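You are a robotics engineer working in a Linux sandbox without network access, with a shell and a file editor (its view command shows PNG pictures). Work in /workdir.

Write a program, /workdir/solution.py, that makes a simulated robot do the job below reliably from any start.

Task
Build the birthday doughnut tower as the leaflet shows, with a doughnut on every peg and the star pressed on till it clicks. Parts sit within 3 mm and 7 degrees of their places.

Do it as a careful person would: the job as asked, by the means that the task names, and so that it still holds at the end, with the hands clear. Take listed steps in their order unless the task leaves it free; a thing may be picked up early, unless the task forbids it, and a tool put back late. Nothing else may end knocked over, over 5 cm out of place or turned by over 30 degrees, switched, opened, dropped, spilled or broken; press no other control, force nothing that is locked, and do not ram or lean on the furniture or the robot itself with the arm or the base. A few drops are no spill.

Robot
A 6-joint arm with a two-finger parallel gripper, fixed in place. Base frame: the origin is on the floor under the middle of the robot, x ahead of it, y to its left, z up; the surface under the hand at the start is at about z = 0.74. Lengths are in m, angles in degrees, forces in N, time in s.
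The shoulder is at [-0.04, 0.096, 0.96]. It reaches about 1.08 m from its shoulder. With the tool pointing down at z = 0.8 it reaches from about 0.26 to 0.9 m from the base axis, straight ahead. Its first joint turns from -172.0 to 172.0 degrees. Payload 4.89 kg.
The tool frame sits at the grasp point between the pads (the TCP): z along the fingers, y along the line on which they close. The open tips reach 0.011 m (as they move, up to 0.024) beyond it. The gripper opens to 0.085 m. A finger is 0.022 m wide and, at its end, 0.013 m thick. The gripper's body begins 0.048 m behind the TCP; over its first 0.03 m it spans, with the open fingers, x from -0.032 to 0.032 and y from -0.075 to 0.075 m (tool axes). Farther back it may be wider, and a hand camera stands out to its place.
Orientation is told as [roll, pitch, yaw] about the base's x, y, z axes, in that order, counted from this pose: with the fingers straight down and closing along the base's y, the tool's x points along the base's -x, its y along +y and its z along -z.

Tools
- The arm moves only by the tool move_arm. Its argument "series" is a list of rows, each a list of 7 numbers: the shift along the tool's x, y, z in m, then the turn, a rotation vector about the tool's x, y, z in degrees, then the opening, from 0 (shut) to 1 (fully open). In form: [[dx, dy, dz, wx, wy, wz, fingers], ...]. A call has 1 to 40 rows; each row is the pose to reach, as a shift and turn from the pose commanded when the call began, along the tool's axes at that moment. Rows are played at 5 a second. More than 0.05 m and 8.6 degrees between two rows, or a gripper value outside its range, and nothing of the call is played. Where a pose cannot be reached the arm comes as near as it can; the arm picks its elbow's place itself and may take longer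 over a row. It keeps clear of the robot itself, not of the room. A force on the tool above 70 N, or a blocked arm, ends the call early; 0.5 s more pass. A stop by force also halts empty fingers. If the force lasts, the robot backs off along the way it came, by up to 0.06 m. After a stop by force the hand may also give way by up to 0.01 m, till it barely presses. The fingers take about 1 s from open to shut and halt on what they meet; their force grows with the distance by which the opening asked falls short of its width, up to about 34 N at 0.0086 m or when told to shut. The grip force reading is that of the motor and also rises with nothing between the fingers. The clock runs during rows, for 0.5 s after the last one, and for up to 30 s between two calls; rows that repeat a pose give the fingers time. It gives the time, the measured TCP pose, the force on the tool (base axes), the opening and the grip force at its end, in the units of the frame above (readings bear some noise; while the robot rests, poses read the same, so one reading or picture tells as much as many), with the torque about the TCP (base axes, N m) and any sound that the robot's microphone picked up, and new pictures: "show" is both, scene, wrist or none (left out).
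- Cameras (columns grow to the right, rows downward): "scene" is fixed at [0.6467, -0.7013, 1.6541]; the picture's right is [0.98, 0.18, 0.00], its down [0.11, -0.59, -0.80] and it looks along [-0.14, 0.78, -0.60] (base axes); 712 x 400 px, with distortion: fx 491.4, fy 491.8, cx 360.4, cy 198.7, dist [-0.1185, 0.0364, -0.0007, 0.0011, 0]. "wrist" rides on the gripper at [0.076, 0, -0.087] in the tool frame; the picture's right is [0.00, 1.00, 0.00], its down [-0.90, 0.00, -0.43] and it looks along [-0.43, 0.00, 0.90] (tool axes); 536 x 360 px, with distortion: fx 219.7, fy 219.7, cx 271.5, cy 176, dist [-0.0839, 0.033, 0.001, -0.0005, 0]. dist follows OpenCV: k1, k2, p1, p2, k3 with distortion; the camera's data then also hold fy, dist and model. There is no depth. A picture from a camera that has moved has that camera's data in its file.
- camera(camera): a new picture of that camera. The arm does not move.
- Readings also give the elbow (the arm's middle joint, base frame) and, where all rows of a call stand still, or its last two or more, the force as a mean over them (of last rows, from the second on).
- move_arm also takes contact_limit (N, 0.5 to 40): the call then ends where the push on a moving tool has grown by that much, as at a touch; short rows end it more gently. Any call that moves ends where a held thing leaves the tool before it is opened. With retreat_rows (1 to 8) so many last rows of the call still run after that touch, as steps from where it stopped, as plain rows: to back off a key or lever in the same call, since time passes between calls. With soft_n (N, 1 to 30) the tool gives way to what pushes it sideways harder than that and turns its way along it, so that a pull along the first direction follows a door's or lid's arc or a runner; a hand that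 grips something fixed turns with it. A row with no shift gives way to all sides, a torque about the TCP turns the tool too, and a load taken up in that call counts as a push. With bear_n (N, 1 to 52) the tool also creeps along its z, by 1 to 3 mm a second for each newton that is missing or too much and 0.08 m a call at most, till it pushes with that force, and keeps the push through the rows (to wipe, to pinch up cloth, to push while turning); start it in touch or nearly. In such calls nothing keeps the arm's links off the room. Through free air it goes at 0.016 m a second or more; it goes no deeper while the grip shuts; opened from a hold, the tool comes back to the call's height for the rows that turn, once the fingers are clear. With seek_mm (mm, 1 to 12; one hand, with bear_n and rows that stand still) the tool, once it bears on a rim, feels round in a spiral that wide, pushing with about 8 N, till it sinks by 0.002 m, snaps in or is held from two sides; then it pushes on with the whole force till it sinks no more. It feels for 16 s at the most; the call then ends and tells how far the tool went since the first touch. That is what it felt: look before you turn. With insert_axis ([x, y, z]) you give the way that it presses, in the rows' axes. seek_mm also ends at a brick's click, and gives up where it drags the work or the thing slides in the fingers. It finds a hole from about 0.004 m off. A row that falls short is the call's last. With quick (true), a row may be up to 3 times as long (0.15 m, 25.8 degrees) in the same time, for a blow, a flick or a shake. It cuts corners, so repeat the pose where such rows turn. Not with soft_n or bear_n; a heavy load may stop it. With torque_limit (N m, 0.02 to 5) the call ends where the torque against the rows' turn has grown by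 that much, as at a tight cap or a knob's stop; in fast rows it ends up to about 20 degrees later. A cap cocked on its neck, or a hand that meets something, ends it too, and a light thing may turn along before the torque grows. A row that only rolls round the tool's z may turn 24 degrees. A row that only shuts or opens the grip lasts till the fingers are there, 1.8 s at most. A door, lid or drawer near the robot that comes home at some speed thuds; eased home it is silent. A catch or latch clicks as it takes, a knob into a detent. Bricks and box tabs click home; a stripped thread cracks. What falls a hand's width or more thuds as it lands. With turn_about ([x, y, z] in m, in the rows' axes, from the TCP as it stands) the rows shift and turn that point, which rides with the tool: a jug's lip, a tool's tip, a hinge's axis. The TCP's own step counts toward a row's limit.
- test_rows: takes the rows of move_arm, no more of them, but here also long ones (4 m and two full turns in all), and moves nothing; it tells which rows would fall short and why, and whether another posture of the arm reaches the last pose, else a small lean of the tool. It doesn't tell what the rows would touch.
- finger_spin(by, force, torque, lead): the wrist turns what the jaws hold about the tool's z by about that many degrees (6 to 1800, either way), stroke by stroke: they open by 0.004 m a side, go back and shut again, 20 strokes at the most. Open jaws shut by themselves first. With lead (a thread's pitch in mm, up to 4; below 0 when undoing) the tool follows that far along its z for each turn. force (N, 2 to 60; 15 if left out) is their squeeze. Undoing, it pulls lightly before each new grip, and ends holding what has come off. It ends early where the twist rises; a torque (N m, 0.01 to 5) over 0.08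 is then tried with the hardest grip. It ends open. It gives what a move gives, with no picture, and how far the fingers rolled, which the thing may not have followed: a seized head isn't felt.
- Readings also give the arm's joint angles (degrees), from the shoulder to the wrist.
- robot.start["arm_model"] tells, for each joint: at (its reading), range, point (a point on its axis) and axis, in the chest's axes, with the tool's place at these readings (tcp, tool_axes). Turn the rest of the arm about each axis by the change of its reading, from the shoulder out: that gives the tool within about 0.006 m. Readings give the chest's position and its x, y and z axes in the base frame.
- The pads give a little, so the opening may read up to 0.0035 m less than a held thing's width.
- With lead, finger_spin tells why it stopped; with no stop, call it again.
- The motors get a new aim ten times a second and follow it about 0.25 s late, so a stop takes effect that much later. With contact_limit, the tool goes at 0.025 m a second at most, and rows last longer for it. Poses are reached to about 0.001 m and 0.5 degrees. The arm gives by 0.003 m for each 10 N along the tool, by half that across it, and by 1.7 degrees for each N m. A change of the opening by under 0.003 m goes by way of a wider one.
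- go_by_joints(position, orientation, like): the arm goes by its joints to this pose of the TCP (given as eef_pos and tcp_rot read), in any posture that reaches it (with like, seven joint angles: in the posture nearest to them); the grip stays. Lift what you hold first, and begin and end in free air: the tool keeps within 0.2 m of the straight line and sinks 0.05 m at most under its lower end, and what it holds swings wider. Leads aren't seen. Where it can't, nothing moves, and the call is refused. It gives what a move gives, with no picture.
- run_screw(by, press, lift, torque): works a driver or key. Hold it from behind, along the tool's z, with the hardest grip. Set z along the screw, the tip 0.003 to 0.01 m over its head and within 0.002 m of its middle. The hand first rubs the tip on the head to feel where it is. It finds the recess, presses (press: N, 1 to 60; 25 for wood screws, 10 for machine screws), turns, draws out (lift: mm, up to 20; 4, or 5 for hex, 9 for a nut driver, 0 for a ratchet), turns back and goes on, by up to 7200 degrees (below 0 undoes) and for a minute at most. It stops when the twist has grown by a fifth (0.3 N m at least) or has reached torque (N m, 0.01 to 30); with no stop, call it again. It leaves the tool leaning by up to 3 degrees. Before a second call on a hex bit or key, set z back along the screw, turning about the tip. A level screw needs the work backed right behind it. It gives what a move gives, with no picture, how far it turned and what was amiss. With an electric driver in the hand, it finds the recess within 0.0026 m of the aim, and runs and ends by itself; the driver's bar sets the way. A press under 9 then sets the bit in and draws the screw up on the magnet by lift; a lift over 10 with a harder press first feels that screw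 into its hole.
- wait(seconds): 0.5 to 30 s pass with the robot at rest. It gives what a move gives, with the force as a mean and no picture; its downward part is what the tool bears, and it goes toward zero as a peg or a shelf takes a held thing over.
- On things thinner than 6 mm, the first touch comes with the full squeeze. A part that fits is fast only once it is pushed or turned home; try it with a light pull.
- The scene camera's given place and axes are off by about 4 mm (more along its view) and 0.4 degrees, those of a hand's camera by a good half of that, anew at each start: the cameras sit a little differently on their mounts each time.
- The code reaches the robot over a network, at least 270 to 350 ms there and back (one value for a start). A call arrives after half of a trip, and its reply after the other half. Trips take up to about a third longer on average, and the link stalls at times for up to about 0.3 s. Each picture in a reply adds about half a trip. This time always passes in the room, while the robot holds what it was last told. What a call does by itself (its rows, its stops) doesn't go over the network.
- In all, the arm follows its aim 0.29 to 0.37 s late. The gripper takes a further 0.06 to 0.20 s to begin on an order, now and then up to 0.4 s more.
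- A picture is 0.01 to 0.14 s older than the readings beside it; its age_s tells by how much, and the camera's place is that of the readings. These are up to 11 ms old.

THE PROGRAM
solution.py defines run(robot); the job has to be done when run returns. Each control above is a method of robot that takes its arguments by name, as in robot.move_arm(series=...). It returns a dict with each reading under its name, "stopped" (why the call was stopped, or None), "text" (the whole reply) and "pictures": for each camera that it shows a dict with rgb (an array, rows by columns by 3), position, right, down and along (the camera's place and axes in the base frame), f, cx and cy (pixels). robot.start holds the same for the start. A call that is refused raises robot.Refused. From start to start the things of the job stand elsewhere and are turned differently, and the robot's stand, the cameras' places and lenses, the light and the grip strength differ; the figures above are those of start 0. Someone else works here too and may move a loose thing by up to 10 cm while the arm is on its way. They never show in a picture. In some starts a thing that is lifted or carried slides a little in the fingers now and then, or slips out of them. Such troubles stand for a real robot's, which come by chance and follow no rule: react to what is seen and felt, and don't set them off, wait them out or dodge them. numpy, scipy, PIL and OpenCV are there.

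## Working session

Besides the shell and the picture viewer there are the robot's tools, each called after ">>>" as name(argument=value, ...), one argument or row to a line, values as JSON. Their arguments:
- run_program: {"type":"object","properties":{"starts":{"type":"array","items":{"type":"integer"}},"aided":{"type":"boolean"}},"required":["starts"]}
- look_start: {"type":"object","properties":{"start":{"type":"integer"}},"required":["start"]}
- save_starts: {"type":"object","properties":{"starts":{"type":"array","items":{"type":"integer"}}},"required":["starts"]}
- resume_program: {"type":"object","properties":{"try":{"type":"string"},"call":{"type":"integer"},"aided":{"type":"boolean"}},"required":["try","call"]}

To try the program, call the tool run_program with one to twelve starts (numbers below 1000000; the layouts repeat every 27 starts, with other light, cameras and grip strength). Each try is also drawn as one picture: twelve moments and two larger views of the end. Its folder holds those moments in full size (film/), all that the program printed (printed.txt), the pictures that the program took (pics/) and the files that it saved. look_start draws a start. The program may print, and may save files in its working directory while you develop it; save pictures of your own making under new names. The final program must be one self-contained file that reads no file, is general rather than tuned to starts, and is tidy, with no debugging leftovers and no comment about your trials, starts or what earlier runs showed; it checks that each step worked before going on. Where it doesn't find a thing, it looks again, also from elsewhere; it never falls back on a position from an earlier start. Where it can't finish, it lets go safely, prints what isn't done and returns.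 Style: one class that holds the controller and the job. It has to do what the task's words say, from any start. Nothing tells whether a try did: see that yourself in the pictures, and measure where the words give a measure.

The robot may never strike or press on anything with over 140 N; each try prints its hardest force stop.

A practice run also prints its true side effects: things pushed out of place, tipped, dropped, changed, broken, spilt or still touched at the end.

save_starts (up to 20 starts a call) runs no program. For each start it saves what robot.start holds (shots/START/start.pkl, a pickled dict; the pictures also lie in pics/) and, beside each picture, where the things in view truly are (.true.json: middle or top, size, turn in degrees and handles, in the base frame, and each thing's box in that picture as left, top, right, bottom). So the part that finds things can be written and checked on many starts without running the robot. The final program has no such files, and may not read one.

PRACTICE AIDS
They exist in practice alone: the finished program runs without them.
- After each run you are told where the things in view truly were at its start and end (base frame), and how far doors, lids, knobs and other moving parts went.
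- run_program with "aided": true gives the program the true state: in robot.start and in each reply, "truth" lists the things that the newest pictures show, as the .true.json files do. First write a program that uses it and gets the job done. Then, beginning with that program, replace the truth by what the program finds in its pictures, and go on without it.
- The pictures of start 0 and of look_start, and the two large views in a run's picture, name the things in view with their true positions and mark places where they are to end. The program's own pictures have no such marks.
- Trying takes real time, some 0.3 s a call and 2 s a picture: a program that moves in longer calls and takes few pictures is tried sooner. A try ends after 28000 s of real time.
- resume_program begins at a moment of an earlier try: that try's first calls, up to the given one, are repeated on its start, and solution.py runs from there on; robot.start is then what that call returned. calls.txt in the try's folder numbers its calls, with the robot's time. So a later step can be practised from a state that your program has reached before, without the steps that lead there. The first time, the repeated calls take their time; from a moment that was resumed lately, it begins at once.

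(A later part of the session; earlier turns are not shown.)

>>> run_program(
  starts=[3504,3501,3505,3507,3508,3511,3513,3515,3517,3519,3520,3522],
  aided=true,
)

```text
start 3504: the program ran to its end; ended at 2192 s after 741 calls; force stops 0; side effects: none; picture: runs/023_start3504/film.png
truly, at the start (base frame, m): round tower base middle [0.474, 0.488, 0.758], turned -45.0 degrees; long pillar middle [0.526, 0.296, 0.792], turned 31.0 degrees; middle plate middle [0.736, 0.37, 0.762], turned -44.0 degrees; short pillar middle [0.67, 0.533, 0.761], turned -102.0 degrees; top plate middle [0.675, 0.122, 0.783], turned -46.0 degrees; chocolate doughnut middle [0.161, 0.672, 0.755], turned -172.0 degrees; chocolate doughnut middle [0.178, 0.959, 0.751], turned 175.0 degrees; chocolate doughnut middle [0.258, 0.818, 0.755], turned 87.0 degrees; chocolate doughnut middle [0.579, 0.63, 0.751], turned 143.0 degrees; chocolate doughnut middle [0.433, 0.726, 0.755], turned -54.0 degrees; chocolate doughnut middle [0.399, 0.929, 0.751], turned 105.0 degrees; chocolate doughnut middle [0.161, 0.777, 0.755], turned -13.0 degrees; chocolate doughnut middle [0.317, 0.725, 0.755], turned -55.0 degrees; pink doughnut middle [0.108, 0.725, 0.755], turned 135.0 degrees; pink doughnut middle [0.317, 0.62, 0.755], turned 146.0 degrees; pink doughnut middle [0.087, 0.86, 0.751], turned -70.0 degrees
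truly, at the end (base frame, m): round tower base middle [0.474, 0.488, 0.758], turned -45.0 degrees; middle plate middle [0.474, 0.487, 0.821], turned -47.0 degrees; short pillar middle [0.474, 0.487, 0.851], turned 46.0 degrees; top plate middle [0.474, 0.486, 0.899], turned -42.0 degrees; chocolate doughnut middle [0.44, 0.57, 0.767], turned 149.0 degrees; chocolate doughnut middle [0.391, 0.453, 0.767], turned -168.0 degrees; chocolate doughnut middle [0.509, 0.571, 0.767], turned 36.0 degrees; chocolate doughnut middle [0.508, 0.404, 0.767], turned 130.0 degrees; chocolate doughnut middle [0.557, 0.453, 0.767], turned -39.0 degrees; chocolate doughnut middle [0.557, 0.522, 0.767], turned 112.0 degrees; chocolate doughnut middle [0.44, 0.404, 0.767], turned -73.0 degrees; chocolate doughnut middle [0.391, 0.522, 0.767], turned -66.0 degrees; pink doughnut middle [0.475, 0.54, 0.825], turned 26.0 degrees; pink doughnut middle [0.526, 0.486, 0.825], turned 65.0 degrees; pink doughnut middle [0.421, 0.487, 0.825], turned -141.0 degrees; pink doughnut middle [0.473, 0.435, 0.825], turned 144.0 degrees
Setback: the chocolate slipped out of the fingers.
Setback: the pink slipped out of the fingers.
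Setback: the fingers did not get the pink.
Setback: the fingers did not get the pink.
Setback: the short pillar slipped out of the fingers.
Setback: the star slipped out of the fingers.
The tower is built, and the star has clicked.

start 3501: the program ran to its end; ended at 2164 s after 700 calls; force stops 0; side effects: none; picture: runs/023_start3501/film.png
truly, at the start (base frame, m): round tower base middle [0.362, 0.446, 0.758], turned -48.0 degrees; long pillar middle [0.502, 0.188, 0.792], turned -92.0 degrees; middle plate middle [0.703, 0.243, 0.762], turned -132.0 degrees; short pillar middle [0.596, 0.435, 0.77], turned 148.0 degrees; top plate middle [0.571, 0.084, 0.782], turned 12.0 degrees; chocolate doughnut middle [0.054, 0.637, 0.755], turned -172.0 degrees; chocolate doughnut middle [-0.044, 0.852, 0.751], turned 118.0 degrees; chocolate doughnut middle [0.366, 0.883, 0.751], turned -76.0 degrees; chocolate doughnut middle [0.316, 0.689, 0.755], turned -150.0 degrees; chocolate doughnut middle [0.057, 0.766, 0.755], turned -17.0 degrees; chocolate doughnut middle [-0.119, 0.746, 0.751], turned 31.0 degrees; chocolate doughnut middle [0.1, 0.961, 0.751], turned -37.0 degrees; chocolate doughnut middle [0.211, 0.689, 0.755], turned -55.0 degrees; pink doughnut middle [0.002, 0.689, 0.755], turned 135.0 degrees; pink doughnut middle [0.252, 0.607, 0.755], turned 180.0 degrees; pink doughnut middle [0.159, 0.742, 0.755], turned -108.0 degrees
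truly, at the end (base frame, m): round tower base middle [0.362, 0.446, 0.758], turned -48.0 degrees; middle plate middle [0.363, 0.446, 0.821], turned -138.0 degrees; short pillar middle [0.362, 0.446, 0.851], turned -138.0 degrees; top plate middle [0.361, 0.446, 0.899], turned -138.0 degrees; chocolate doughnut middle [0.444, 0.408, 0.767], turned 135.0 degrees; chocolate doughnut middle [0.323, 0.365, 0.767], turned -38.0 degrees; chocolate doughnut middle [0.4, 0.526, 0.767], turned -113.0 degrees; chocolate doughnut middle [0.277, 0.415, 0.767], turned 152.0 degrees; chocolate doughnut middle [0.281, 0.485, 0.767], turned -94.0 degrees; chocolate doughnut middle [0.392, 0.361, 0.767], turned -24.0 degrees; chocolate doughnut middle [0.447, 0.477, 0.767], turned -4.0 degrees; chocolate doughnut middle [0.332, 0.53, 0.767], turned -95.0 degrees; pink doughnut middle [0.31, 0.449, 0.825], turned 73.0 degrees; pink doughnut middle [0.366, 0.499, 0.825], turned 161.0 degrees; pink doughnut middle [0.414, 0.446, 0.825], turned -176.0 degrees; pink doughnut middle [0.359, 0.395, 0.825], turned 176.0 degrees
Setback: no place to look from was found.
Setback: the chocolate slipped out of the fingers.
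Setback: the short pillar slipped out of the fingers.
Setback: the top plate slipped out of the fingers.
Setback: the white slipped out of the fingers.
Setback: the white slipped out of the fingers.
Setback: the fingers did not get the white.
Setback: no way to grasp the white was found.
Setback: no way to grasp the white was found.
Setback: the fingers did not get the white.
Setback: the fingers did not get the white.
Setback: the fingers did not get the white.
Setback: no way to grasp the white was found.
Setback: no way to grasp the white was found.
Setback: no way to grasp the white was found.
Setback: no way to grasp the white was found.
Stopped, as the step with the white could not be finished. Not done: white, star.

start 3505: the program ran to its end; ended at 3674 s after 1208 calls; force stops 0; side effects: none; picture: runs/023_start3505/film.png
truly, at the start (base frame, m): round tower base middle [0.544, 0.417, 0.758], turned -45.0 degrees; long pillar middle [0.619, 0.598, 0.783], turned -125.0 degrees; middle plate middle [0.888, 0.277, 0.762], turned -45.0 degrees; short pillar middle [0.649, 0.17, 0.77], turned 83.0 degrees; top plate middle [0.708, 0.11, 0.788], turned -97.0 degrees; chocolate doughnut middle [0.077, 0.737, 0.751], turned 105.0 degrees; chocolate doughnut middle [0.336, 0.602, 0.755], turned 93.0 degrees; chocolate doughnut middle [0.284, 0.759, 0.755], turned -161.0 degrees; chocolate doughnut middle [0.455, 0.641, 0.755], turned 127.0 degrees; chocolate doughnut middle [0.336, 0.497, 0.755], turned -66.0 degrees; chocolate doughnut middle [0.336, 0.811, 0.755], turned 51.0 degrees; chocolate doughnut middle [0.203, 0.841, 0.751], turned 155.0 degrees; chocolate doughnut middle [0.185, 0.634, 0.755], turned -104.0 degrees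; pink doughnut middle [0.296, 0.944, 0.751], turned -69.0 degrees; pink doughnut middle [0.388, 0.549, 0.755], turned 146.0 degrees; pink doughnut middle [0.397, 0.735, 0.755], turned 69.0 degrees
truly, at the end (base frame, m): round tower base middle [0.545, 0.417, 0.758], turned -45.0 degrees; middle plate middle [0.545, 0.418, 0.821], turned 45.0 degrees; short pillar middle [0.544, 0.418, 0.851], turned 134.0 degrees; top plate middle [0.544, 0.419, 0.899], turned -45.0 degrees; chocolate doughnut middle [0.578, 0.501, 0.767], turned 47.0 degrees; chocolate doughnut middle [0.626, 0.383, 0.767], turned 27.0 degrees; chocolate doughnut middle [0.578, 0.335, 0.767], turned -137.0 degrees; chocolate doughnut middle [0.509, 0.501, 0.767], turned 124.0 degrees; chocolate doughnut middle [0.46, 0.452, 0.767], turned -118.0 degrees; chocolate doughnut middle [0.627, 0.452, 0.767], turned 51.0 degrees; chocolate doughnut middle [0.46, 0.383, 0.767], turned 174.0 degrees; chocolate doughnut middle [0.509, 0.335, 0.767], turned -141.0 degrees; pink doughnut middle [0.544, 0.365, 0.825], turned -72.0 degrees; pink doughnut middle [0.597, 0.418, 0.825], turned 60.0 degrees; pink doughnut middle [0.492, 0.419, 0.825], turned 68.0 degrees; pink doughnut middle [0.544, 0.472, 0.825], turned 154.0 degrees
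Setback: the long pillar slipped out of the fingers.
Setback: the middle plate slipped out of the fingers.
Setback: the pink slipped out of the fingers.
Setback: the top plate slipped out of the fingers.
Setback: the white slipped out of the fingers.
Setback: the star slipped out of the fingers.
Stopped, as the step with the star could not be finished. Not done: star.

start 3507: the program ran to its end; ended at 3461 s after 883 calls; force stops 0; side effects: none; picture: runs/023_start3507/film.png
truly, at the start (base frame, m): round tower base middle [0.474, 0.488, 0.758], turned -45.0 degrees; long pillar middle [0.613, 0.466, 0.759], turned 50.0 degrees; middle plate middle [0.726, 0.362, 0.762], turned -44.0 degrees; short pillar middle [0.631, 0.18, 0.77], turned -176.0 degrees; top plate middle [0.525, 0.269, 0.788], turned 128.0 degrees; chocolate doughnut middle [0.306, 0.863, 0.755], turned 7.0 degrees; chocolate doughnut middle [0.265, 0.672, 0.755], turned 93.0 degrees; chocolate doughnut middle [0.151, 0.944, 0.751], turned -127.0 degrees; chocolate doughnut middle [0.422, 0.725, 0.755], turned -150.0 degrees; chocolate doughnut middle [0.272, 0.554, 0.755], turned 136.0 degrees; chocolate doughnut middle [0.503, 0.898, 0.751], turned -58.0 degrees; chocolate doughnut middle [0.161, 0.777, 0.755], turned -13.0 degrees; chocolate doughnut middle [0.317, 0.725, 0.755], turned -55.0 degrees; pink doughnut middle [0.108, 0.725, 0.755], turned 135.0 degrees; pink doughnut middle [0.317, 0.62, 0.755], turned 146.0 degrees; pink doughnut middle [0.265, 0.777, 0.755], turned -108.0 degrees
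truly, at the end (base frame, m): round tower base middle [0.474, 0.488, 0.758], turned -45.0 degrees; long pillar middle [0.474, 0.488, 0.799], turned -135.0 degrees; middle plate middle [0.581, 0.437, 0.789], turned -47.0 degrees; short pillar middle [0.631, 0.18, 0.77], turned -176.0 degrees; top plate middle [0.525, 0.269, 0.788], turned 128.0 degrees; chocolate doughnut middle [0.507, 0.571, 0.767], turned -7.0 degrees; chocolate doughnut middle [0.389, 0.523, 0.767], turned 32.0 degrees; chocolate doughnut middle [0.39, 0.455, 0.767], turned 148.0 degrees; chocolate doughnut middle [0.506, 0.405, 0.767], turned 166.0 degrees; chocolate doughnut middle [0.438, 0.571, 0.767], turned 123.0 degrees; chocolate doughnut middle [0.556, 0.523, 0.767], turned 25.0 degrees; chocolate doughnut middle [0.555, 0.453, 0.767], turned -56.0 degrees; chocolate doughnut middle [0.438, 0.405, 0.767], turned -112.0 degrees; pink doughnut middle [0.317, 0.621, 0.755], turned 145.0 degrees; pink doughnut middle [0.265, 0.777, 0.755], turned -108.0 degrees; white doughnut middle [0.199, 0.613, 0.755], turned -119.0 degrees
Setback: the long pillar would not go into its place.
Setback: the chocolate slipped out of the fingers.
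Setback: the fingers met something on the way to the chocolate.
Setback: the middle plate slipped out of the fingers.
Stopped, as the step with the middle plate could not be finished. Not done: middle plate, pink, short pillar, top plate, white, star.

start 3508: the program ran to its end; ended at 2031 s after 704 calls; force stops 0; side effects: none; picture: runs/023_start3508/film.png
truly, at the start (base frame, m): round tower base middle [0.45, 0.241, 0.758], turned -41.0 degrees; long pillar middle [0.794, 0.032, 0.783], turned 51.0 degrees; middle plate middle [0.722, 0.149, 0.762], turned -45.0 degrees; short pillar middle [0.646, 0.329, 0.761], turned 46.0 degrees; top plate middle [0.587, -0.021, 0.788], turned 53.0 degrees; chocolate doughnut middle [0.015, 0.59, 0.751], turned 100.0 degrees; chocolate doughnut middle [0.265, 0.46, 0.755], turned 93.0 degrees; chocolate doughnut middle [0.286, 0.826, 0.751], turned -4.0 degrees; chocolate doughnut middle [0.514, 0.438, 0.751], turned 62.0 degrees; chocolate doughnut middle [0.265, 0.356, 0.755], turned -66.0 degrees; chocolate doughnut middle [0.373, 0.583, 0.755], turned -38.0 degrees; chocolate doughnut middle [0.073, 0.666, 0.751], turned -165.0 degrees; chocolate doughnut middle [0.317, 0.513, 0.755], turned -55.0 degrees; pink doughnut middle [0.108, 0.513, 0.755], turned 135.0 degrees; pink doughnut middle [0.237, 0.663, 0.755], turned -64.0 degrees; pink doughnut middle [0.265, 0.565, 0.755], turned -108.0 degrees
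truly, at the end (base frame, m): round tower base middle [0.45, 0.241, 0.758], turned -41.0 degrees; middle plate middle [0.45, 0.241, 0.821], turned -41.0 degrees; short pillar middle [0.45, 0.241, 0.851], turned 45.0 degrees; top plate middle [0.449, 0.242, 0.899], turned 135.0 degrees; chocolate doughnut middle [0.409, 0.321, 0.767], turned 44.0 degrees; chocolate doughnut middle [0.363, 0.27, 0.767], turned 25.0 degrees; chocolate doughnut middle [0.53, 0.281, 0.767], turned 33.0 degrees; chocolate doughnut middle [0.538, 0.212, 0.767], turned 60.0 degrees; chocolate doughnut middle [0.478, 0.327, 0.767], turned -133.0 degrees; chocolate doughnut middle [0.42, 0.156, 0.767], turned -86.0 degrees; chocolate doughnut middle [0.368, 0.202, 0.767], turned 13.0 degrees; chocolate doughnut middle [0.491, 0.161, 0.767], turned -143.0 degrees; pink doughnut middle [0.396, 0.238, 0.825], turned 84.0 degrees; pink doughnut middle [0.447, 0.295, 0.825], turned -47.0 degrees; pink doughnut middle [0.452, 0.189, 0.825], turned -19.0 degrees; pink doughnut middle [0.503, 0.245, 0.825], turned -171.0 degrees
Setback: the long pillar slipped out of the fingers.
Setback: the chocolate slipped out of the fingers.
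Setback: the chocolate is not where it was.
Setback: the chocolate slipped out of the fingers.
Setback: the middle plate slipped out of the fingers.
Setback: the pink slipped out of the fingers.
Setback: the top plate slipped out of the fingers.
Setback: the star slipped out of the fingers.
The tower is built, and the star has clicked.

start 3511: the program ran to its end; ended at 3714 s after 1021 calls; force stops 0; side effects: none; picture: runs/023_start3511/film.png
truly, at the start (base frame, m): round tower base middle [0.509, 0.382, 0.758], turned -45.0 degrees; long pillar middle [0.699, 0.432, 0.783], turned -140.0 degrees; middle plate middle [0.757, 0.255, 0.762], turned -45.0 degrees; short pillar middle [0.488, 0.164, 0.752], turned 168.0 degrees; top plate middle [0.615, 0.091, 0.788], turned 137.0 degrees; chocolate doughnut middle [0.196, 0.566, 0.755], turned -172.0 degrees; chocolate doughnut middle [0.301, 0.566, 0.755], turned 93.0 degrees; chocolate doughnut middle [0.41, 0.923, 0.751], turned -49.0 degrees; chocolate doughnut middle [0.458, 0.619, 0.755], turned -150.0 degrees; chocolate doughnut middle [0.301, 0.462, 0.755], turned -66.0 degrees; chocolate doughnut middle [0.341, 0.707, 0.755], turned -14.0 degrees; chocolate doughnut middle [0.196, 0.671, 0.755], turned -13.0 degrees; chocolate doughnut middle [0.114, 0.746, 0.751], turned 128.0 degrees; pink doughnut middle [0.144, 0.619, 0.755], turned 135.0 degrees; pink doughnut middle [0.353, 0.514, 0.755], turned 146.0 degrees; pink doughnut middle [0.229, 0.903, 0.751], turned 93.0 degrees
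truly, at the end (base frame, m): round tower base middle [0.509, 0.382, 0.758], turned -45.0 degrees; long pillar middle [0.509, 0.382, 0.799], turned -136.0 degrees; middle plate middle [0.509, 0.382, 0.821], turned -48.0 degrees; short pillar middle [0.488, 0.164, 0.752], turned 168.0 degrees; top plate middle [0.615, 0.091, 0.788], turned 137.0 degrees; chocolate doughnut middle [0.591, 0.348, 0.767], turned 119.0 degrees; chocolate doughnut middle [0.474, 0.299, 0.767], turned 24.0 degrees; chocolate doughnut middle [0.426, 0.347, 0.767], turned -1.0 degrees; chocolate doughnut middle [0.543, 0.299, 0.767], turned -170.0 degrees; chocolate doughnut middle [0.426, 0.416, 0.767], turned -120.0 degrees; chocolate doughnut middle [0.593, 0.416, 0.767], turned 86.0 degrees; chocolate doughnut middle [0.543, 0.466, 0.767], turned -76.0 degrees; pink doughnut middle [0.51, 0.436, 0.825], turned -66.0 degrees; pink doughnut middle [0.456, 0.382, 0.825], turned 28.0 degrees; pink doughnut middle [0.509, 0.328, 0.825], turned 46.0 degrees; pink doughnut middle [0.562, 0.379, 0.825], turned -40.0 degrees
Setback: the star slipped out of the fingers.
Setback: the chocolate slipped out of the fingers.
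Setback: the pink slipped out of the fingers.
Setback: the pink slipped out of the fingers.
Setback: the pink slipped out of the fingers.
Stopped, as the step with the pink could not be finished. Not done: pink, short pillar, top plate, white, star.

start 3513: the program ran to its end; ended at 1688 s after 564 calls; force stops 0; side effects: none; picture: runs/023_start3513/film.png
truly, at the start (base frame, m): round tower base middle [0.387, 0.344, 0.758], turned 39.0 degrees; long pillar middle [0.578, 0.395, 0.783], turned 19.0 degrees; middle plate middle [0.753, 0.209, 0.762], turned -164.0 degrees; short pillar middle [0.599, 0.118, 0.77], turned 113.0 degrees; top plate middle [0.662, -0.001, 0.779], turned -88.0 degrees; chocolate doughnut middle [0.09, 0.531, 0.755], turned -172.0 degrees; chocolate doughnut middle [-0.052, 0.7, 0.751], turned -83.0 degrees; chocolate doughnut middle [0.125, 0.855, 0.751], turned -65.0 degrees; chocolate doughnut middle [0.323, 0.542, 0.755], turned 60.0 degrees; chocolate doughnut middle [0.194, 0.426, 0.755], turned -66.0 degrees; chocolate doughnut middle [0.445, 0.798, 0.751], turned -12.0 degrees; chocolate doughnut middle [0.09, 0.636, 0.755], turned -13.0 degrees; chocolate doughnut middle [0.247, 0.583, 0.755], turned -55.0 degrees; pink doughnut middle [0.037, 0.583, 0.755], turned 135.0 degrees; pink doughnut middle [0.247, 0.479, 0.755], turned 146.0 degrees; pink doughnut middle [0.194, 0.636, 0.755], turned -108.0 degrees
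truly, at the end (base frame, m): round tower base middle [0.387, 0.344, 0.758], turned 39.0 degrees; middle plate middle [0.387, 0.345, 0.821], turned -52.0 degrees; short pillar middle [0.387, 0.344, 0.851], turned -141.0 degrees; top plate middle [0.387, 0.344, 0.899], turned -52.0 degrees; chocolate doughnut middle [0.361, 0.43, 0.767], turned 138.0 degrees; chocolate doughnut middle [0.301, 0.319, 0.767], turned 122.0 degrees; chocolate doughnut middle [0.473, 0.37, 0.767], turned -61.0 degrees; chocolate doughnut middle [0.307, 0.386, 0.767], turned 69.0 degrees; chocolate doughnut middle [0.466, 0.301, 0.767], turned -134.0 degrees; chocolate doughnut middle [0.343, 0.265, 0.767], turned -44.0 degrees; chocolate doughnut middle [0.429, 0.423, 0.767], turned -81.0 degrees; chocolate doughnut middle [0.413, 0.258, 0.767], turned -121.0 degrees; pink doughnut middle [0.334, 0.349, 0.825], turned 82.0 degrees; pink doughnut middle [0.44, 0.338, 0.825], turned 121.0 degrees; pink doughnut middle [0.393, 0.398, 0.825], turned -89.0 degrees; pink doughnut middle [0.382, 0.291, 0.825], turned -177.0 degrees
Setback: the long pillar slipped out of the fingers.
Setback: the middle plate slipped out of the fingers.
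Setback: the short pillar slipped out of the fingers.
Setback: the top plate slipped out of the fingers.
Setback: the star slipped out of the fingers.
The tower is built, and the star has clicked.

start 3515: the program ran to its end; ended at 1612 s after 518 calls; force stops 0; side effects: none; picture: runs/023_start3515/film.png
truly, at the start (base frame, m): round tower base middle [0.58, 0.382, 0.758], turned -45.0 degrees; long pillar middle [0.684, 0.097, 0.792], turned -155.0 degrees; middle plate middle [0.828, 0.255, 0.762], turned -45.0 degrees; short pillar middle [0.709, 0.066, 0.77], turned -47.0 degrees; top plate middle [0.793, 0.012, 0.779], turned -57.0 degrees; chocolate doughnut middle [0.267, 0.566, 0.755], turned -172.0 degrees; chocolate doughnut middle [0.371, 0.566, 0.755], turned 93.0 degrees; chocolate doughnut middle [0.319, 0.723, 0.755], turned -161.0 degrees; chocolate doughnut middle [0.498, 0.574, 0.755], turned -147.0 degrees; chocolate doughnut middle [0.371, 0.462, 0.755], turned -66.0 degrees; chocolate doughnut middle [0.491, 0.865, 0.751], turned 102.0 degrees; chocolate doughnut middle [0.275, 0.874, 0.751], turned -4.0 degrees; chocolate doughnut middle [0.424, 0.619, 0.755], turned -55.0 degrees; pink doughnut middle [0.173, 0.748, 0.751], turned 6.0 degrees; pink doughnut middle [0.424, 0.514, 0.755], turned 146.0 degrees; pink doughnut middle [0.371, 0.671, 0.755], turned -108.0 degrees
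truly, at the end (base frame, m): round tower base middle [0.58, 0.382, 0.758], turned -45.0 degrees; long pillar middle [0.58, 0.382, 0.799], turned -45.0 degrees; middle plate middle [0.58, 0.382, 0.821], turned -45.0 degrees; short pillar middle [0.469, 0.284, 0.752], turned 109.0 degrees; top plate middle [0.793, 0.012, 0.779], turned -57.0 degrees; chocolate doughnut middle [0.662, 0.347, 0.767], turned 25.0 degrees; chocolate doughnut middle [0.545, 0.299, 0.767], turned 86.0 degrees; chocolate doughnut middle [0.614, 0.299, 0.767], turned 106.0 degrees; chocolate doughnut middle [0.497, 0.348, 0.767], turned -127.0 degrees; chocolate doughnut middle [0.664, 0.417, 0.767], turned -17.0 degrees; chocolate doughnut middle [0.497, 0.416, 0.767], turned -54.0 degrees; pink doughnut middle [0.581, 0.328, 0.825], turned -131.0 degrees; pink doughnut middle [0.527, 0.382, 0.825], turned -163.0 degrees; pink doughnut middle [0.632, 0.382, 0.825], turned -139.0 degrees; pink doughnut middle [0.58, 0.434, 0.825], turned -111.0 degrees; white doughnut middle [0.319, 0.514, 0.755], turned -119.0 degrees
Setback: the chocolate slipped out of the fingers.
Setback: the fingers did not get the chocolate.
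Setback: the middle plate slipped out of the fingers.
Setback: the pink slipped out of the fingers.
Setback: the short pillar slipped out of the fingers.
Setback: no way to grasp the short pillar was found.
Setback: no way to grasp the short pillar was found.
Setback: no way to grasp the short pillar was found.
Setback: no way to grasp the short pillar was found.
Setback: no way to grasp the short pillar was found.
Setback: no way to grasp the short pillar was found.
Stopped, as the step with the short pillar could not be finished. Not done: short pillar, top plate, white, star.

start 3517: the program ran to its end; ended at 1548 s after 518 calls; force stops 0; side effects: none; picture: runs/023_start3517/film.png
truly, at the start (base frame, m): round tower base middle [0.538, 0.407, 0.758], turned -45.0 degrees; long pillar middle [0.71, 0.157, 0.792], turned -175.0 degrees; middle plate middle [0.785, 0.294, 0.762], turned -41.0 degrees; short pillar middle [0.578, 0.212, 0.77], turned -126.0 degrees; top plate middle [0.774, 0.03, 0.779], turned -14.0 degrees; chocolate doughnut middle [0.105, 0.73, 0.751], turned -118.0 degrees; chocolate doughnut middle [0.336, 0.602, 0.755], turned 93.0 degrees; chocolate doughnut middle [0.174, 0.791, 0.751], turned -98.0 degrees; chocolate doughnut middle [0.493, 0.654, 0.755], turned -150.0 degrees; chocolate doughnut middle [0.336, 0.497, 0.755], turned -66.0 degrees; chocolate doughnut middle [0.276, 0.913, 0.751], turned 86.0 degrees; chocolate doughnut middle [0.34, 0.812, 0.755], turned 20.0 degrees; chocolate doughnut middle [0.388, 0.654, 0.755], turned -55.0 degrees; pink doughnut middle [0.179, 0.654, 0.755], turned 135.0 degrees; pink doughnut middle [0.388, 0.549, 0.755], turned 146.0 degrees; pink doughnut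 middle [0.336, 0.706, 0.755], turned -108.0 degrees
truly, at the end (base frame, m): round tower base middle [0.538, 0.407, 0.758], turned -45.0 degrees; long pillar middle [0.538, 0.407, 0.799], turned -135.0 degrees; middle plate middle [0.785, 0.294, 0.762], turned -41.0 degrees; short pillar middle [0.578, 0.212, 0.77], turned -126.0 degrees; top plate middle [0.774, 0.03, 0.779], turned -14.0 degrees; chocolate doughnut middle [0.62, 0.373, 0.767], turned -172.0 degrees; chocolate doughnut middle [0.509, 0.454, 0.767], turned -37.0 degrees; chocolate doughnut middle [0.572, 0.49, 0.767], turned -145.0 degrees; chocolate doughnut middle [0.504, 0.324, 0.767], turned 122.0 degrees; chocolate doughnut middle [0.398, 0.455, 0.758], turned -10.0 degrees; chocolate doughnut middle [0.751, 0.146, 0.76], turned 34.0 degrees; chocolate doughnut middle [0.573, 0.324, 0.767], turned 41.0 degrees; chocolate doughnut middle [0.454, 0.44, 0.767], turned 7.0 degrees; pink doughnut middle [0.179, 0.654, 0.755], turned 135.0 degrees; pink doughnut middle [0.388, 0.549, 0.755], turned 146.0 degrees; white doughnut middle [0.229, 0.602, 0.755], turned -120.0 degrees
Setback: the chocolate slipped out of the fingers.
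Setback: the chocolate slipped out of the fingers.
Setback: the chocolate would not go into its place.
Setback: the chocolate would not go into its place.
Setback: the chocolate would not go into its place.
Setback: the chocolate would not go into its place.
Setback: the chocolate would not go into its place.
Setback: the chocolate would not go into its place.
Stopped, as the step with the chocolate could not be finished. Not done: chocolate, middle plate, pink, short pillar, top plate, white, star.

start 3519: the program ran to its end; ended at 1738 s after 580 calls; force stops 0; side effects: none; picture: runs/023_start3519/film.png
truly, at the start (base frame, m): round tower base middle [0.544, 0.342, 0.758], turned -134.0 degrees; long pillar middle [0.762, 0.154, 0.792], turned 158.0 degrees; middle plate middle [0.944, 0.229, 0.762], turned -59.0 degrees; short pillar middle [0.628, 0.112, 0.761], turned -152.0 degrees; top plate middle [0.815, 0.062, 0.788], turned -120.0 degrees; chocolate doughnut middle [0.267, 0.566, 0.755], turned -172.0 degrees; chocolate doughnut middle [0.57, 0.843, 0.751], turned -77.0 degrees; chocolate doughnut middle [0.45, 0.93, 0.751], turned 132.0 degrees; chocolate doughnut middle [0.697, 0.461, 0.751], turned 116.0 degrees; chocolate doughnut middle [0.13, 0.68, 0.751], turned 176.0 degrees; chocolate doughnut middle [0.407, 0.589, 0.755], turned 164.0 degrees; chocolate doughnut middle [0.29, 0.9, 0.751], turned 43.0 degrees; pink doughnut middle [0.214, 0.619, 0.755], turned 135.0 degrees; pink doughnut middle [0.368, 0.45, 0.755], turned -31.0 degrees; pink doughnut middle [0.341, 0.717, 0.755], turned 38.0 degrees; pink doughnut middle [0.476, 0.671, 0.755], turned 157.0 degrees
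truly, at the end (base frame, m): round tower base middle [0.544, 0.342, 0.758], turned -134.0 degrees; middle plate middle [0.545, 0.342, 0.821], turned -44.0 degrees; short pillar middle [0.544, 0.341, 0.851], turned -44.0 degrees; top plate middle [0.545, 0.341, 0.899], turned -133.0 degrees; chocolate doughnut middle [0.511, 0.257, 0.767], turned 117.0 degrees; chocolate doughnut middle [0.626, 0.378, 0.767], turned 171.0 degrees; chocolate doughnut middle [0.461, 0.305, 0.767], turned -8.0 degrees; chocolate doughnut middle [0.58, 0.259, 0.767], turned 100.0 degrees; chocolate doughnut middle [0.576, 0.426, 0.767], turned 131.0 degrees; chocolate doughnut middle [0.627, 0.308, 0.767], turned -58.0 degrees; chocolate doughnut middle [0.459, 0.374, 0.767], turned 139.0 degrees; chocolate doughnut middle [0.507, 0.423, 0.767], turned -19.0 degrees; pink doughnut middle [0.597, 0.342, 0.825], turned 91.0 degrees; pink doughnut middle [0.492, 0.341, 0.825], turned -82.0 degrees; pink doughnut middle [0.543, 0.395, 0.825], turned 68.0 degrees; pink doughnut middle [0.544, 0.288, 0.825], turned -171.0 degrees
Setback: the long pillar slipped out of the fingers.
Setback: the chocolate slipped out of the fingers.
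Setback: the middle plate slipped out of the fingers.
Setback: the short pillar slipped out of the fingers.
Setback: the white slipped out of the fingers.
Setback: the star slipped out of the fingers.
Setback: no way to grasp the star was found.
Setback: no way to grasp the star was found.
Setback: no way to grasp the star was found.
Setback: no way to grasp the star was found.
Setback: no way to grasp the star was found.
Setback: no way to grasp the star was found.
Stopped, as the step with the star could not be finished. Not done: star.

start 3520: the program ran to its end; ended at 1941 s after 645 calls; force stops 0; side effects: none; picture: runs/023_start3520/film.png
truly, at the start (base frame, m): round tower base middle [0.474, 0.417, 0.758], turned -45.0 degrees; long pillar middle [0.487, 0.178, 0.783], turned 118.0 degrees; middle plate middle [0.815, 0.267, 0.762], turned -51.0 degrees; short pillar middle [0.816, 0.092, 0.761], turned -1.0 degrees; top plate middle [0.589, 0.221, 0.788], turned -17.0 degrees; chocolate doughnut middle [0.161, 0.602, 0.755], turned -172.0 degrees; chocolate doughnut middle [0.265, 0.602, 0.755], turned 93.0 degrees; chocolate doughnut middle [0.213, 0.759, 0.755], turned -161.0 degrees; chocolate doughnut middle [0.602, 0.553, 0.751], turned 125.0 degrees; chocolate doughnut middle [0.265, 0.497, 0.755], turned -66.0 degrees; chocolate doughnut middle [0.265, 0.811, 0.755], turned 51.0 degrees; chocolate doughnut middle [0.062, 0.736, 0.751], turned 55.0 degrees; chocolate doughnut middle [0.164, 0.846, 0.751], turned -34.0 degrees; pink doughnut middle [0.108, 0.654, 0.755], turned 135.0 degrees; pink doughnut middle [0.317, 0.549, 0.755], turned 146.0 degrees; pink doughnut middle [0.364, 0.94, 0.751], turned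 -90.0 degrees
truly, at the end (base frame, m): round tower base middle [0.474, 0.417, 0.758], turned -45.0 degrees; long pillar middle [0.474, 0.416, 0.799], turned -135.0 degrees; middle plate middle [0.815, 0.267, 0.762], turned -51.0 degrees; short pillar middle [0.816, 0.092, 0.761], turned -1.0 degrees; top plate middle [0.589, 0.221, 0.788], turned -17.0 degrees; chocolate doughnut middle [0.439, 0.499, 0.767], turned -126.0 degrees; chocolate doughnut middle [0.507, 0.332, 0.767], turned 100.0 degrees; chocolate doughnut middle [0.557, 0.381, 0.767], turned -49.0 degrees; chocolate doughnut middle [0.508, 0.5, 0.767], turned 19.0 degrees; chocolate doughnut middle [0.44, 0.333, 0.767], turned -10.0 degrees; chocolate doughnut middle [0.648, 0.319, 0.76], turned 124.0 degrees; pink doughnut middle [0.108, 0.654, 0.755], turned 135.0 degrees; pink doughnut middle [0.317, 0.549, 0.755], turned 146.0 degrees; pink doughnut middle [0.364, 0.94, 0.751], turned -90.0 degrees; pink doughnut middle [0.339, 0.714, 0.755], turned -63.0 degrees; white doughnut middle [0.213, 0.549, 0.755], turned -119.0 degrees
Setback: the long pillar slipped out of the fingers.
Setback: the chocolate slipped out of the fingers.
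Setback: the chocolate slipped out of the fingers.
Setback: the chocolate would not go into its place.
Setback: the chocolate would not go into its place.
Setback: the chocolate would not go into its place.
Setback: the chocolate would not go into its place.
Setback: the chocolate cannot be put down as it is held.
Setback: the chocolate would not go into its place.
Setback: the chocolate cannot be put down as it is held.
Setback: the chocolate would not go into its place.
Stopped, as the step with the chocolate could not be finished. Not done: chocolate, middle plate, pink, short pillar, top plate, white, star.

start 3522: the program ran to its end; ended at 1212 s after 413 calls; force stops 0; side effects: none; picture: runs/023_start3522/film.png
truly, at the start (base frame, m): round tower base middle [0.536, 0.35, 0.758], turned -46.0 degrees; long pillar middle [0.613, 0.531, 0.783], turned -81.0 degrees; middle plate middle [0.848, 0.192, 0.762], turned 57.0 degrees; short pillar middle [0.657, 0.505, 0.761], turned -41.0 degrees; top plate middle [0.707, 0.035, 0.788], turned 64.0 degrees; chocolate doughnut middle [0.231, 0.531, 0.755], turned -172.0 degrees; chocolate doughnut middle [0.336, 0.531, 0.755], turned 93.0 degrees; chocolate doughnut middle [0.106, 0.64, 0.751], turned -20.0 degrees; chocolate doughnut middle [0.493, 0.583, 0.755], turned -150.0 degrees; chocolate doughnut middle [0.336, 0.426, 0.755], turned -66.0 degrees; chocolate doughnut middle [0.305, 0.724, 0.755], turned 138.0 degrees; chocolate doughnut middle [0.46, 0.775, 0.751], turned 78.0 degrees; chocolate doughnut middle [0.254, 0.809, 0.751], turned 55.0 degrees; pink doughnut middle [0.174, 0.729, 0.751], turned 0.0 degrees; pink doughnut middle [0.388, 0.479, 0.755], turned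 146.0 degrees; pink doughnut middle [0.336, 0.636, 0.755], turned -108.0 degrees
truly, at the end (base frame, m): round tower base middle [0.536, 0.35, 0.758], turned -46.0 degrees; long pillar middle [0.536, 0.349, 0.799], turned -46.0 degrees; middle plate middle [0.617, 0.264, 0.77], turned 37.0 degrees; top plate middle [0.707, 0.035, 0.788], turned 64.0 degrees; chocolate doughnut middle [0.57, 0.431, 0.767], turned 120.0 degrees; chocolate doughnut middle [0.502, 0.432, 0.767], turned 155.0 degrees; chocolate doughnut middle [0.452, 0.317, 0.767], turned -44.0 degrees; chocolate doughnut middle [0.454, 0.385, 0.767], turned 127.0 degrees; chocolate doughnut middle [0.62, 0.382, 0.767], turned 121.0 degrees; chocolate doughnut middle [0.499, 0.266, 0.767], turned -16.0 degrees; pink doughnut middle [0.174, 0.729, 0.751], turned 0.0 degrees; pink doughnut middle [0.39, 0.477, 0.755], turned 146.0 degrees; pink doughnut middle [0.338, 0.634, 0.755], turned -108.0 degrees; pink doughnut middle [0.443, 0.633, 0.755], turned 157.0 degrees; white doughnut middle [0.285, 0.477, 0.755], turned -119.0 degrees; white doughnut middle [0.286, 0.582, 0.755], turned 40.0 degrees
Setback: the long pillar slipped out of the fingers.
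Setback: the chocolate slipped out of the fingers.
Setback: the chocolate would not go into its place.
Setback: the middle plate slipped out of the fingers.
Setback: the fingers did not get the middle plate.
Setback: the fingers did not get the middle plate.
Setback: the fingers did not get the middle plate.
Setback: the fingers did not get the middle plate.
Setback: the fingers did not get the middle plate.
Setback: the fingers did not get the middle plate.
Stopped, as the step with the middle plate could not be finished. Not done: middle plate, pink, short pillar, top plate, white, star.
```

```bash
cd /workdir && cat mk.sh && wc -l src/*.py && cat stress_tail.py && cat dev_tail.py && ls runs | tail -15
```

```text
#!/bin/bash
cd /workdir
cat src/[a-f]_*.py > solution.py
[ "$1" != final ] && cat dev_tail.py >> solution.py
[ "$1" = stress ] && cat stress_tail.py >> solution.py
python -m py_compile solution.py && wc -l solution.py
  196 src/a_geometry.py
  109 src/b_hand.py
  279 src/c_vision.py
  248 src/d_scene.py
  149 src/e_plan.py
  669 src/f_job.py
 1650 total

# ================================================================ STRESS (dev only): lets parts fall on purpose
CHANCE = {'star': (1, .25), 'top plate': (.55,), 'short pillar': (.55,), 'long pillar': (.4,), 'middle plate': (.4,), 'white': (.35, .35), 'pink': (.2,) * 4, 'chocolate': (.1,) * 8}
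DEV.cap, DEV.most, DEV.carries, DEV.rng, DEV.open_at = 4200, 22, {}, None, None
_play = TowerBuilder.play
def play(self, poses, opening=None, **options):
    if DEV.rng is None: DEV.rng = np.random.default_rng(int(abs(np.sum(self.robot.start['eef_pos']) * 1e4 + self.robot.start['pictures']['wrist']['f'] * 1e3)))
    if self.held and len(poses) > 9 and not options:
        kind = self.held.kind; i = DEV.carries[kind] = DEV.carries.get(kind, -1) + 1
        if i < len(CHANCE[kind]) and DEV.rng.random() < CHANCE[kind][i]:
            k = int(DEV.rng.integers(0, len(poses))); a = max(k - 5, 0)
            if a: _play(self, poses[:a])
            self.held, DEV.open_at, DEV.wide = None, k - a, self.width + .008
            _play(self, poses[a:k + 3]); DEV.open_at = None
            _play(self, [self.command])
            say('DROPPED', kind, 'row', k, len(poses), self.tool[:3, 3] * 1000, 'to tower %.0f' % (np.hypot(*(self.tool - self.things[0].pose)[:2, 3]) * 1000))
            self.trouble_at = self.tool[:3, 3]
            raise RuntimeError(f'the {kind} slipped out of the fingers')
    return _play(self, poses, opening, **options)
TowerBuilder.play = play


# ================================================================ DEV ONLY
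import pickle, time, traceback
np.set_printoptions(precision=1, suppress=True, linewidth=200)
DEV = Record(n=0, log={}, snaps={}, out=None, truth=[], t0=time.process_time(), t=0, prints=0, cap=2300, most=8, open_at=None)
NAME = {'round tower base': 'base', 'star topper': 'star'}
def say(*a):
    print('%3d %5.0f %4.0f' % (DEV.n, DEV.t, time.process_time() - DEV.t0), *a, file=DEV.out, flush=True)
def err(f, axes=np.eye(3)):
    c = [t for t in DEV.truth if NAME.get(t['name'], t['name'].replace(' doughnut', '')) == f.kind]
    if not c: return ''
    h = np.vstack([p.points for p in SOLIDS[f.kind]])[:, 2].max()
    ctr = f.pose[:3, 3] + f.pose[:3, 2] * h / 2
    t = min(c, key=lambda t: np.linalg.norm(ctr - t['centre']))
    if np.linalg.norm(ctr - t['centre']) > .04 and f.kind in DOUGHNUTS: return ''
    return 'ERR %s tilt %.0f/%s%s' % ((ctr - t['centre']) @ axes * 1000, tilt_of(f.pose), t['tilt'], '' if SYMMETRY[f.kind] < 90 else ' yaw %.1f' % wrap(yaw_of(f.pose) - t['yaw'], 90))
class Spy:
    def __init__(s, r): s.r = r; s.start = r.start; s.Refused = r.Refused; DEV.log[0] = s.strip(r.start)
    def strip(s, o):
        return {**o, 'pictures': {k: {a: b for a, b in v.items() if a != 'rgb'} for k, v in o.get('pictures', {}).items()}}
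    def __getattr__(s, name):
        def call(**k):
            if DEV.open_at is not None:
                for row in k['series'][DEV.open_at:]: row[6] = DEV.wide / FULL_OPENING
            o = getattr(s.r, name)(**k); DEV.n += 1; DEV.log[DEV.n] = {**s.strip(o), 'args': k}; DEV.t = o.get('t', DEV.t)
            if o.get('pictures') and 'truth' in o: DEV.truth = o['truth']['things'] if isinstance(o['truth'], dict) else o['truth']
            if DEV.t > DEV.cap or DEV.prints > DEV.most: raise KeyError('dev cap')
            if o.get('heard'): say('HEARD', o['heard'])
            if o['stopped'] and 'as was asked' not in o['stopped']: say('STOPPED', o['stopped'], o['wrist_force'])
            return o
        return call
def hook(name, after=None, before=None):
    f = getattr(TowerBuilder, name)
    def g(self, *a, **k):
        b = before(self, *a, **k) if before else None
        r = f(self, *a, **k)
        if after: after(self, r, b, *a, **k)
        return r
    setattr(TowerBuilder, name, g)
def cp(t): return t and moved(t, t.pose)
def snap(s, r, b):
    r.n = DEV.n; DEV.snaps[DEV.n] = dict(things=[cp(t) for t in s.things], held=cp(s.held), command=s.command, width=s.width, opening=s.opening, tool=s.tool)
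hook('look', snap)
def stock(s, r, b, views, centre, reach, *a):
    say('stock', [v.n for v in views], centre[:2] * 1000, 'lacking', {k: s.lacking(k) for k in STEPS if s.lacking(k)})
    for t in s.things:
        if not any(t is o for o in b) and (t.kind not in DOUGHNUTS or t.score < .68 or tilt_of(t.pose) > 1 or reach < .3): say('   ', t.kind, middle_of(t) * 1000, 'tilt %.0f score %.2f' % (tilt_of(t.pose), t.score), err(t))
hook('take_stock', stock, lambda s, *a, **k: list(s.things))
hook('learn_room', lambda s, r, b: say('room', len(s.room), 'mount', s.mount[:3, 3] * 1000, rotvec_of(s.mount), s.things[0].pose[:3, 3] * 1000, '%.1f' % yaw_of(s.things[0].pose), err(s.things[0])))
def planned(s, r, b, thing, goals, *a):
    if not r: return say('plan', thing.kind, middle_of(thing) * 1000, 'NONE')
    say('plan', thing.kind, middle_of(thing) * 1000, 'cost %.1f+%.1f+%.1f' % (r.grasp.cost, r.pick.cost, r.put.cost), 'w %.0f/%.0f/%.0f' % (r.grasp.width * 1e3, r.pick.opening * 1e3, r.put.opening * 1e3), 'tilts %.0f %.0f' % (180 - tilt_of(r.pick.tool), 180 - tilt_of(r.put.tool)), 'tcp', r.grasp.pose[:3, 3] * 1000)
hook('plan', planned)
def gripped(s, r, b, view):
    d = s.held.pose @ np.linalg.inv(b); h = s.in_hand(view)[0]
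    say('  grip w %.1f' % (s.width * 1e3), 'd', (middle_of(s.held) - middle_of(moved(s.held, b))) * 1000, rotvec_of(d), 'score %.2f' % DEV.score, err(h, view.tool[:3, :3]))
hook('check_grip', gripped, lambda s, v: s.held.pose)
_fit = fit
def fit(thing, views, *a, **k):
    r = _fit(thing, views, *a, **k); DEV.score = r.score; DEV.last = (thing, r); return r
hook('check_tower', lambda s, r, b, v: say('  tower', r, 'score %.2f' % DEV.score, (DEV.last[1].pose - DEV.last[0].pose)[:2, 3] * 1000))
hook('locate_tower', lambda s, r, b, *a: say('  LOCATE', 'score %.2f' % DEV.score, (DEV.last[1].pose - DEV.last[0].pose)[:2, 3] * 1000, (s.things[0].pose - b)[:2, 3] * 1000, err(s.things[0])), lambda s, *a: s.things[0].pose)
hook('lower', lambda s, r, b, goal, touch: say('  lower %d N: %.1f' % (touch, r * 1000), (s.tool @ s.held.pose - goal)[:2, 3] * 1000, DEV.log[DEV.n]['wrist_force']))
def sat(s, r, b, thing, place, tol):
    e = np.linalg.inv(s.place_pose(thing.kind, place)) @ thing.pose
    if np.linalg.norm(e[:3, 3]) < .02: say('  sits', r, thing.kind, place, e[:3, 3] * 1000, 'tilt %.0f yaw %.1f score %.2f' % (tilt_of(e), wrap(yaw_of(e), 90), thing.score), err(thing))
hook('sits_at', sat)
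hook('confirm', lambda s, r, b, thing, views, tol: r or say('  NOT CONFIRMED', thing.kind, 'score %.2f' % DEV.score))
def slid(s, goal, step=.01, touch=None):
    if touch == 4: say('  standoff score %.2f' % DEV.score, (middle_of(DEV.last[1]) - middle_of(DEV.last[0])) * 1000, err(DEV.last[1]))
hook('slide', None, slid)
_print = print
def print(*a, **k):
    DEV.prints += 'file' not in k
    if 'file' not in k: say('PRINT', *a, '(last fit %.2f %s)' % (DEV.score, (middle_of(DEV.last[1]) - middle_of(DEV.last[0])) * 1000))
    _print(*a, **k)
def run(robot):
    DEV.out = open('dev.txt', 'w'); b = TowerBuilder(Spy(robot))
    try: b.build()
    except Exception: say(traceback.format_exc()); _print(traceback.format_exc()[-600:])
    say('END')
    pickle.dump(dict(log=DEV.log, snaps=DEV.snaps, state={k: v for k, v in vars(b).items() if k != 'robot'}), open('dev.pkl', 'wb'))
hook('centre_on', lambda s, r, b, goal: say('  centred after %d' % (DEV.n - b), (s.tool @ s.held.pose - goal)[:3, 3] * 1000), lambda s, g: DEV.n)
022_start8123
022_start8125
022_start8126
023_start3501
023_start3504
023_start3505
023_start3507
023_start3508
023_start3511
023_start3513
023_start3515
023_start3517
023_start3519
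023_start3520
023_start3522
```

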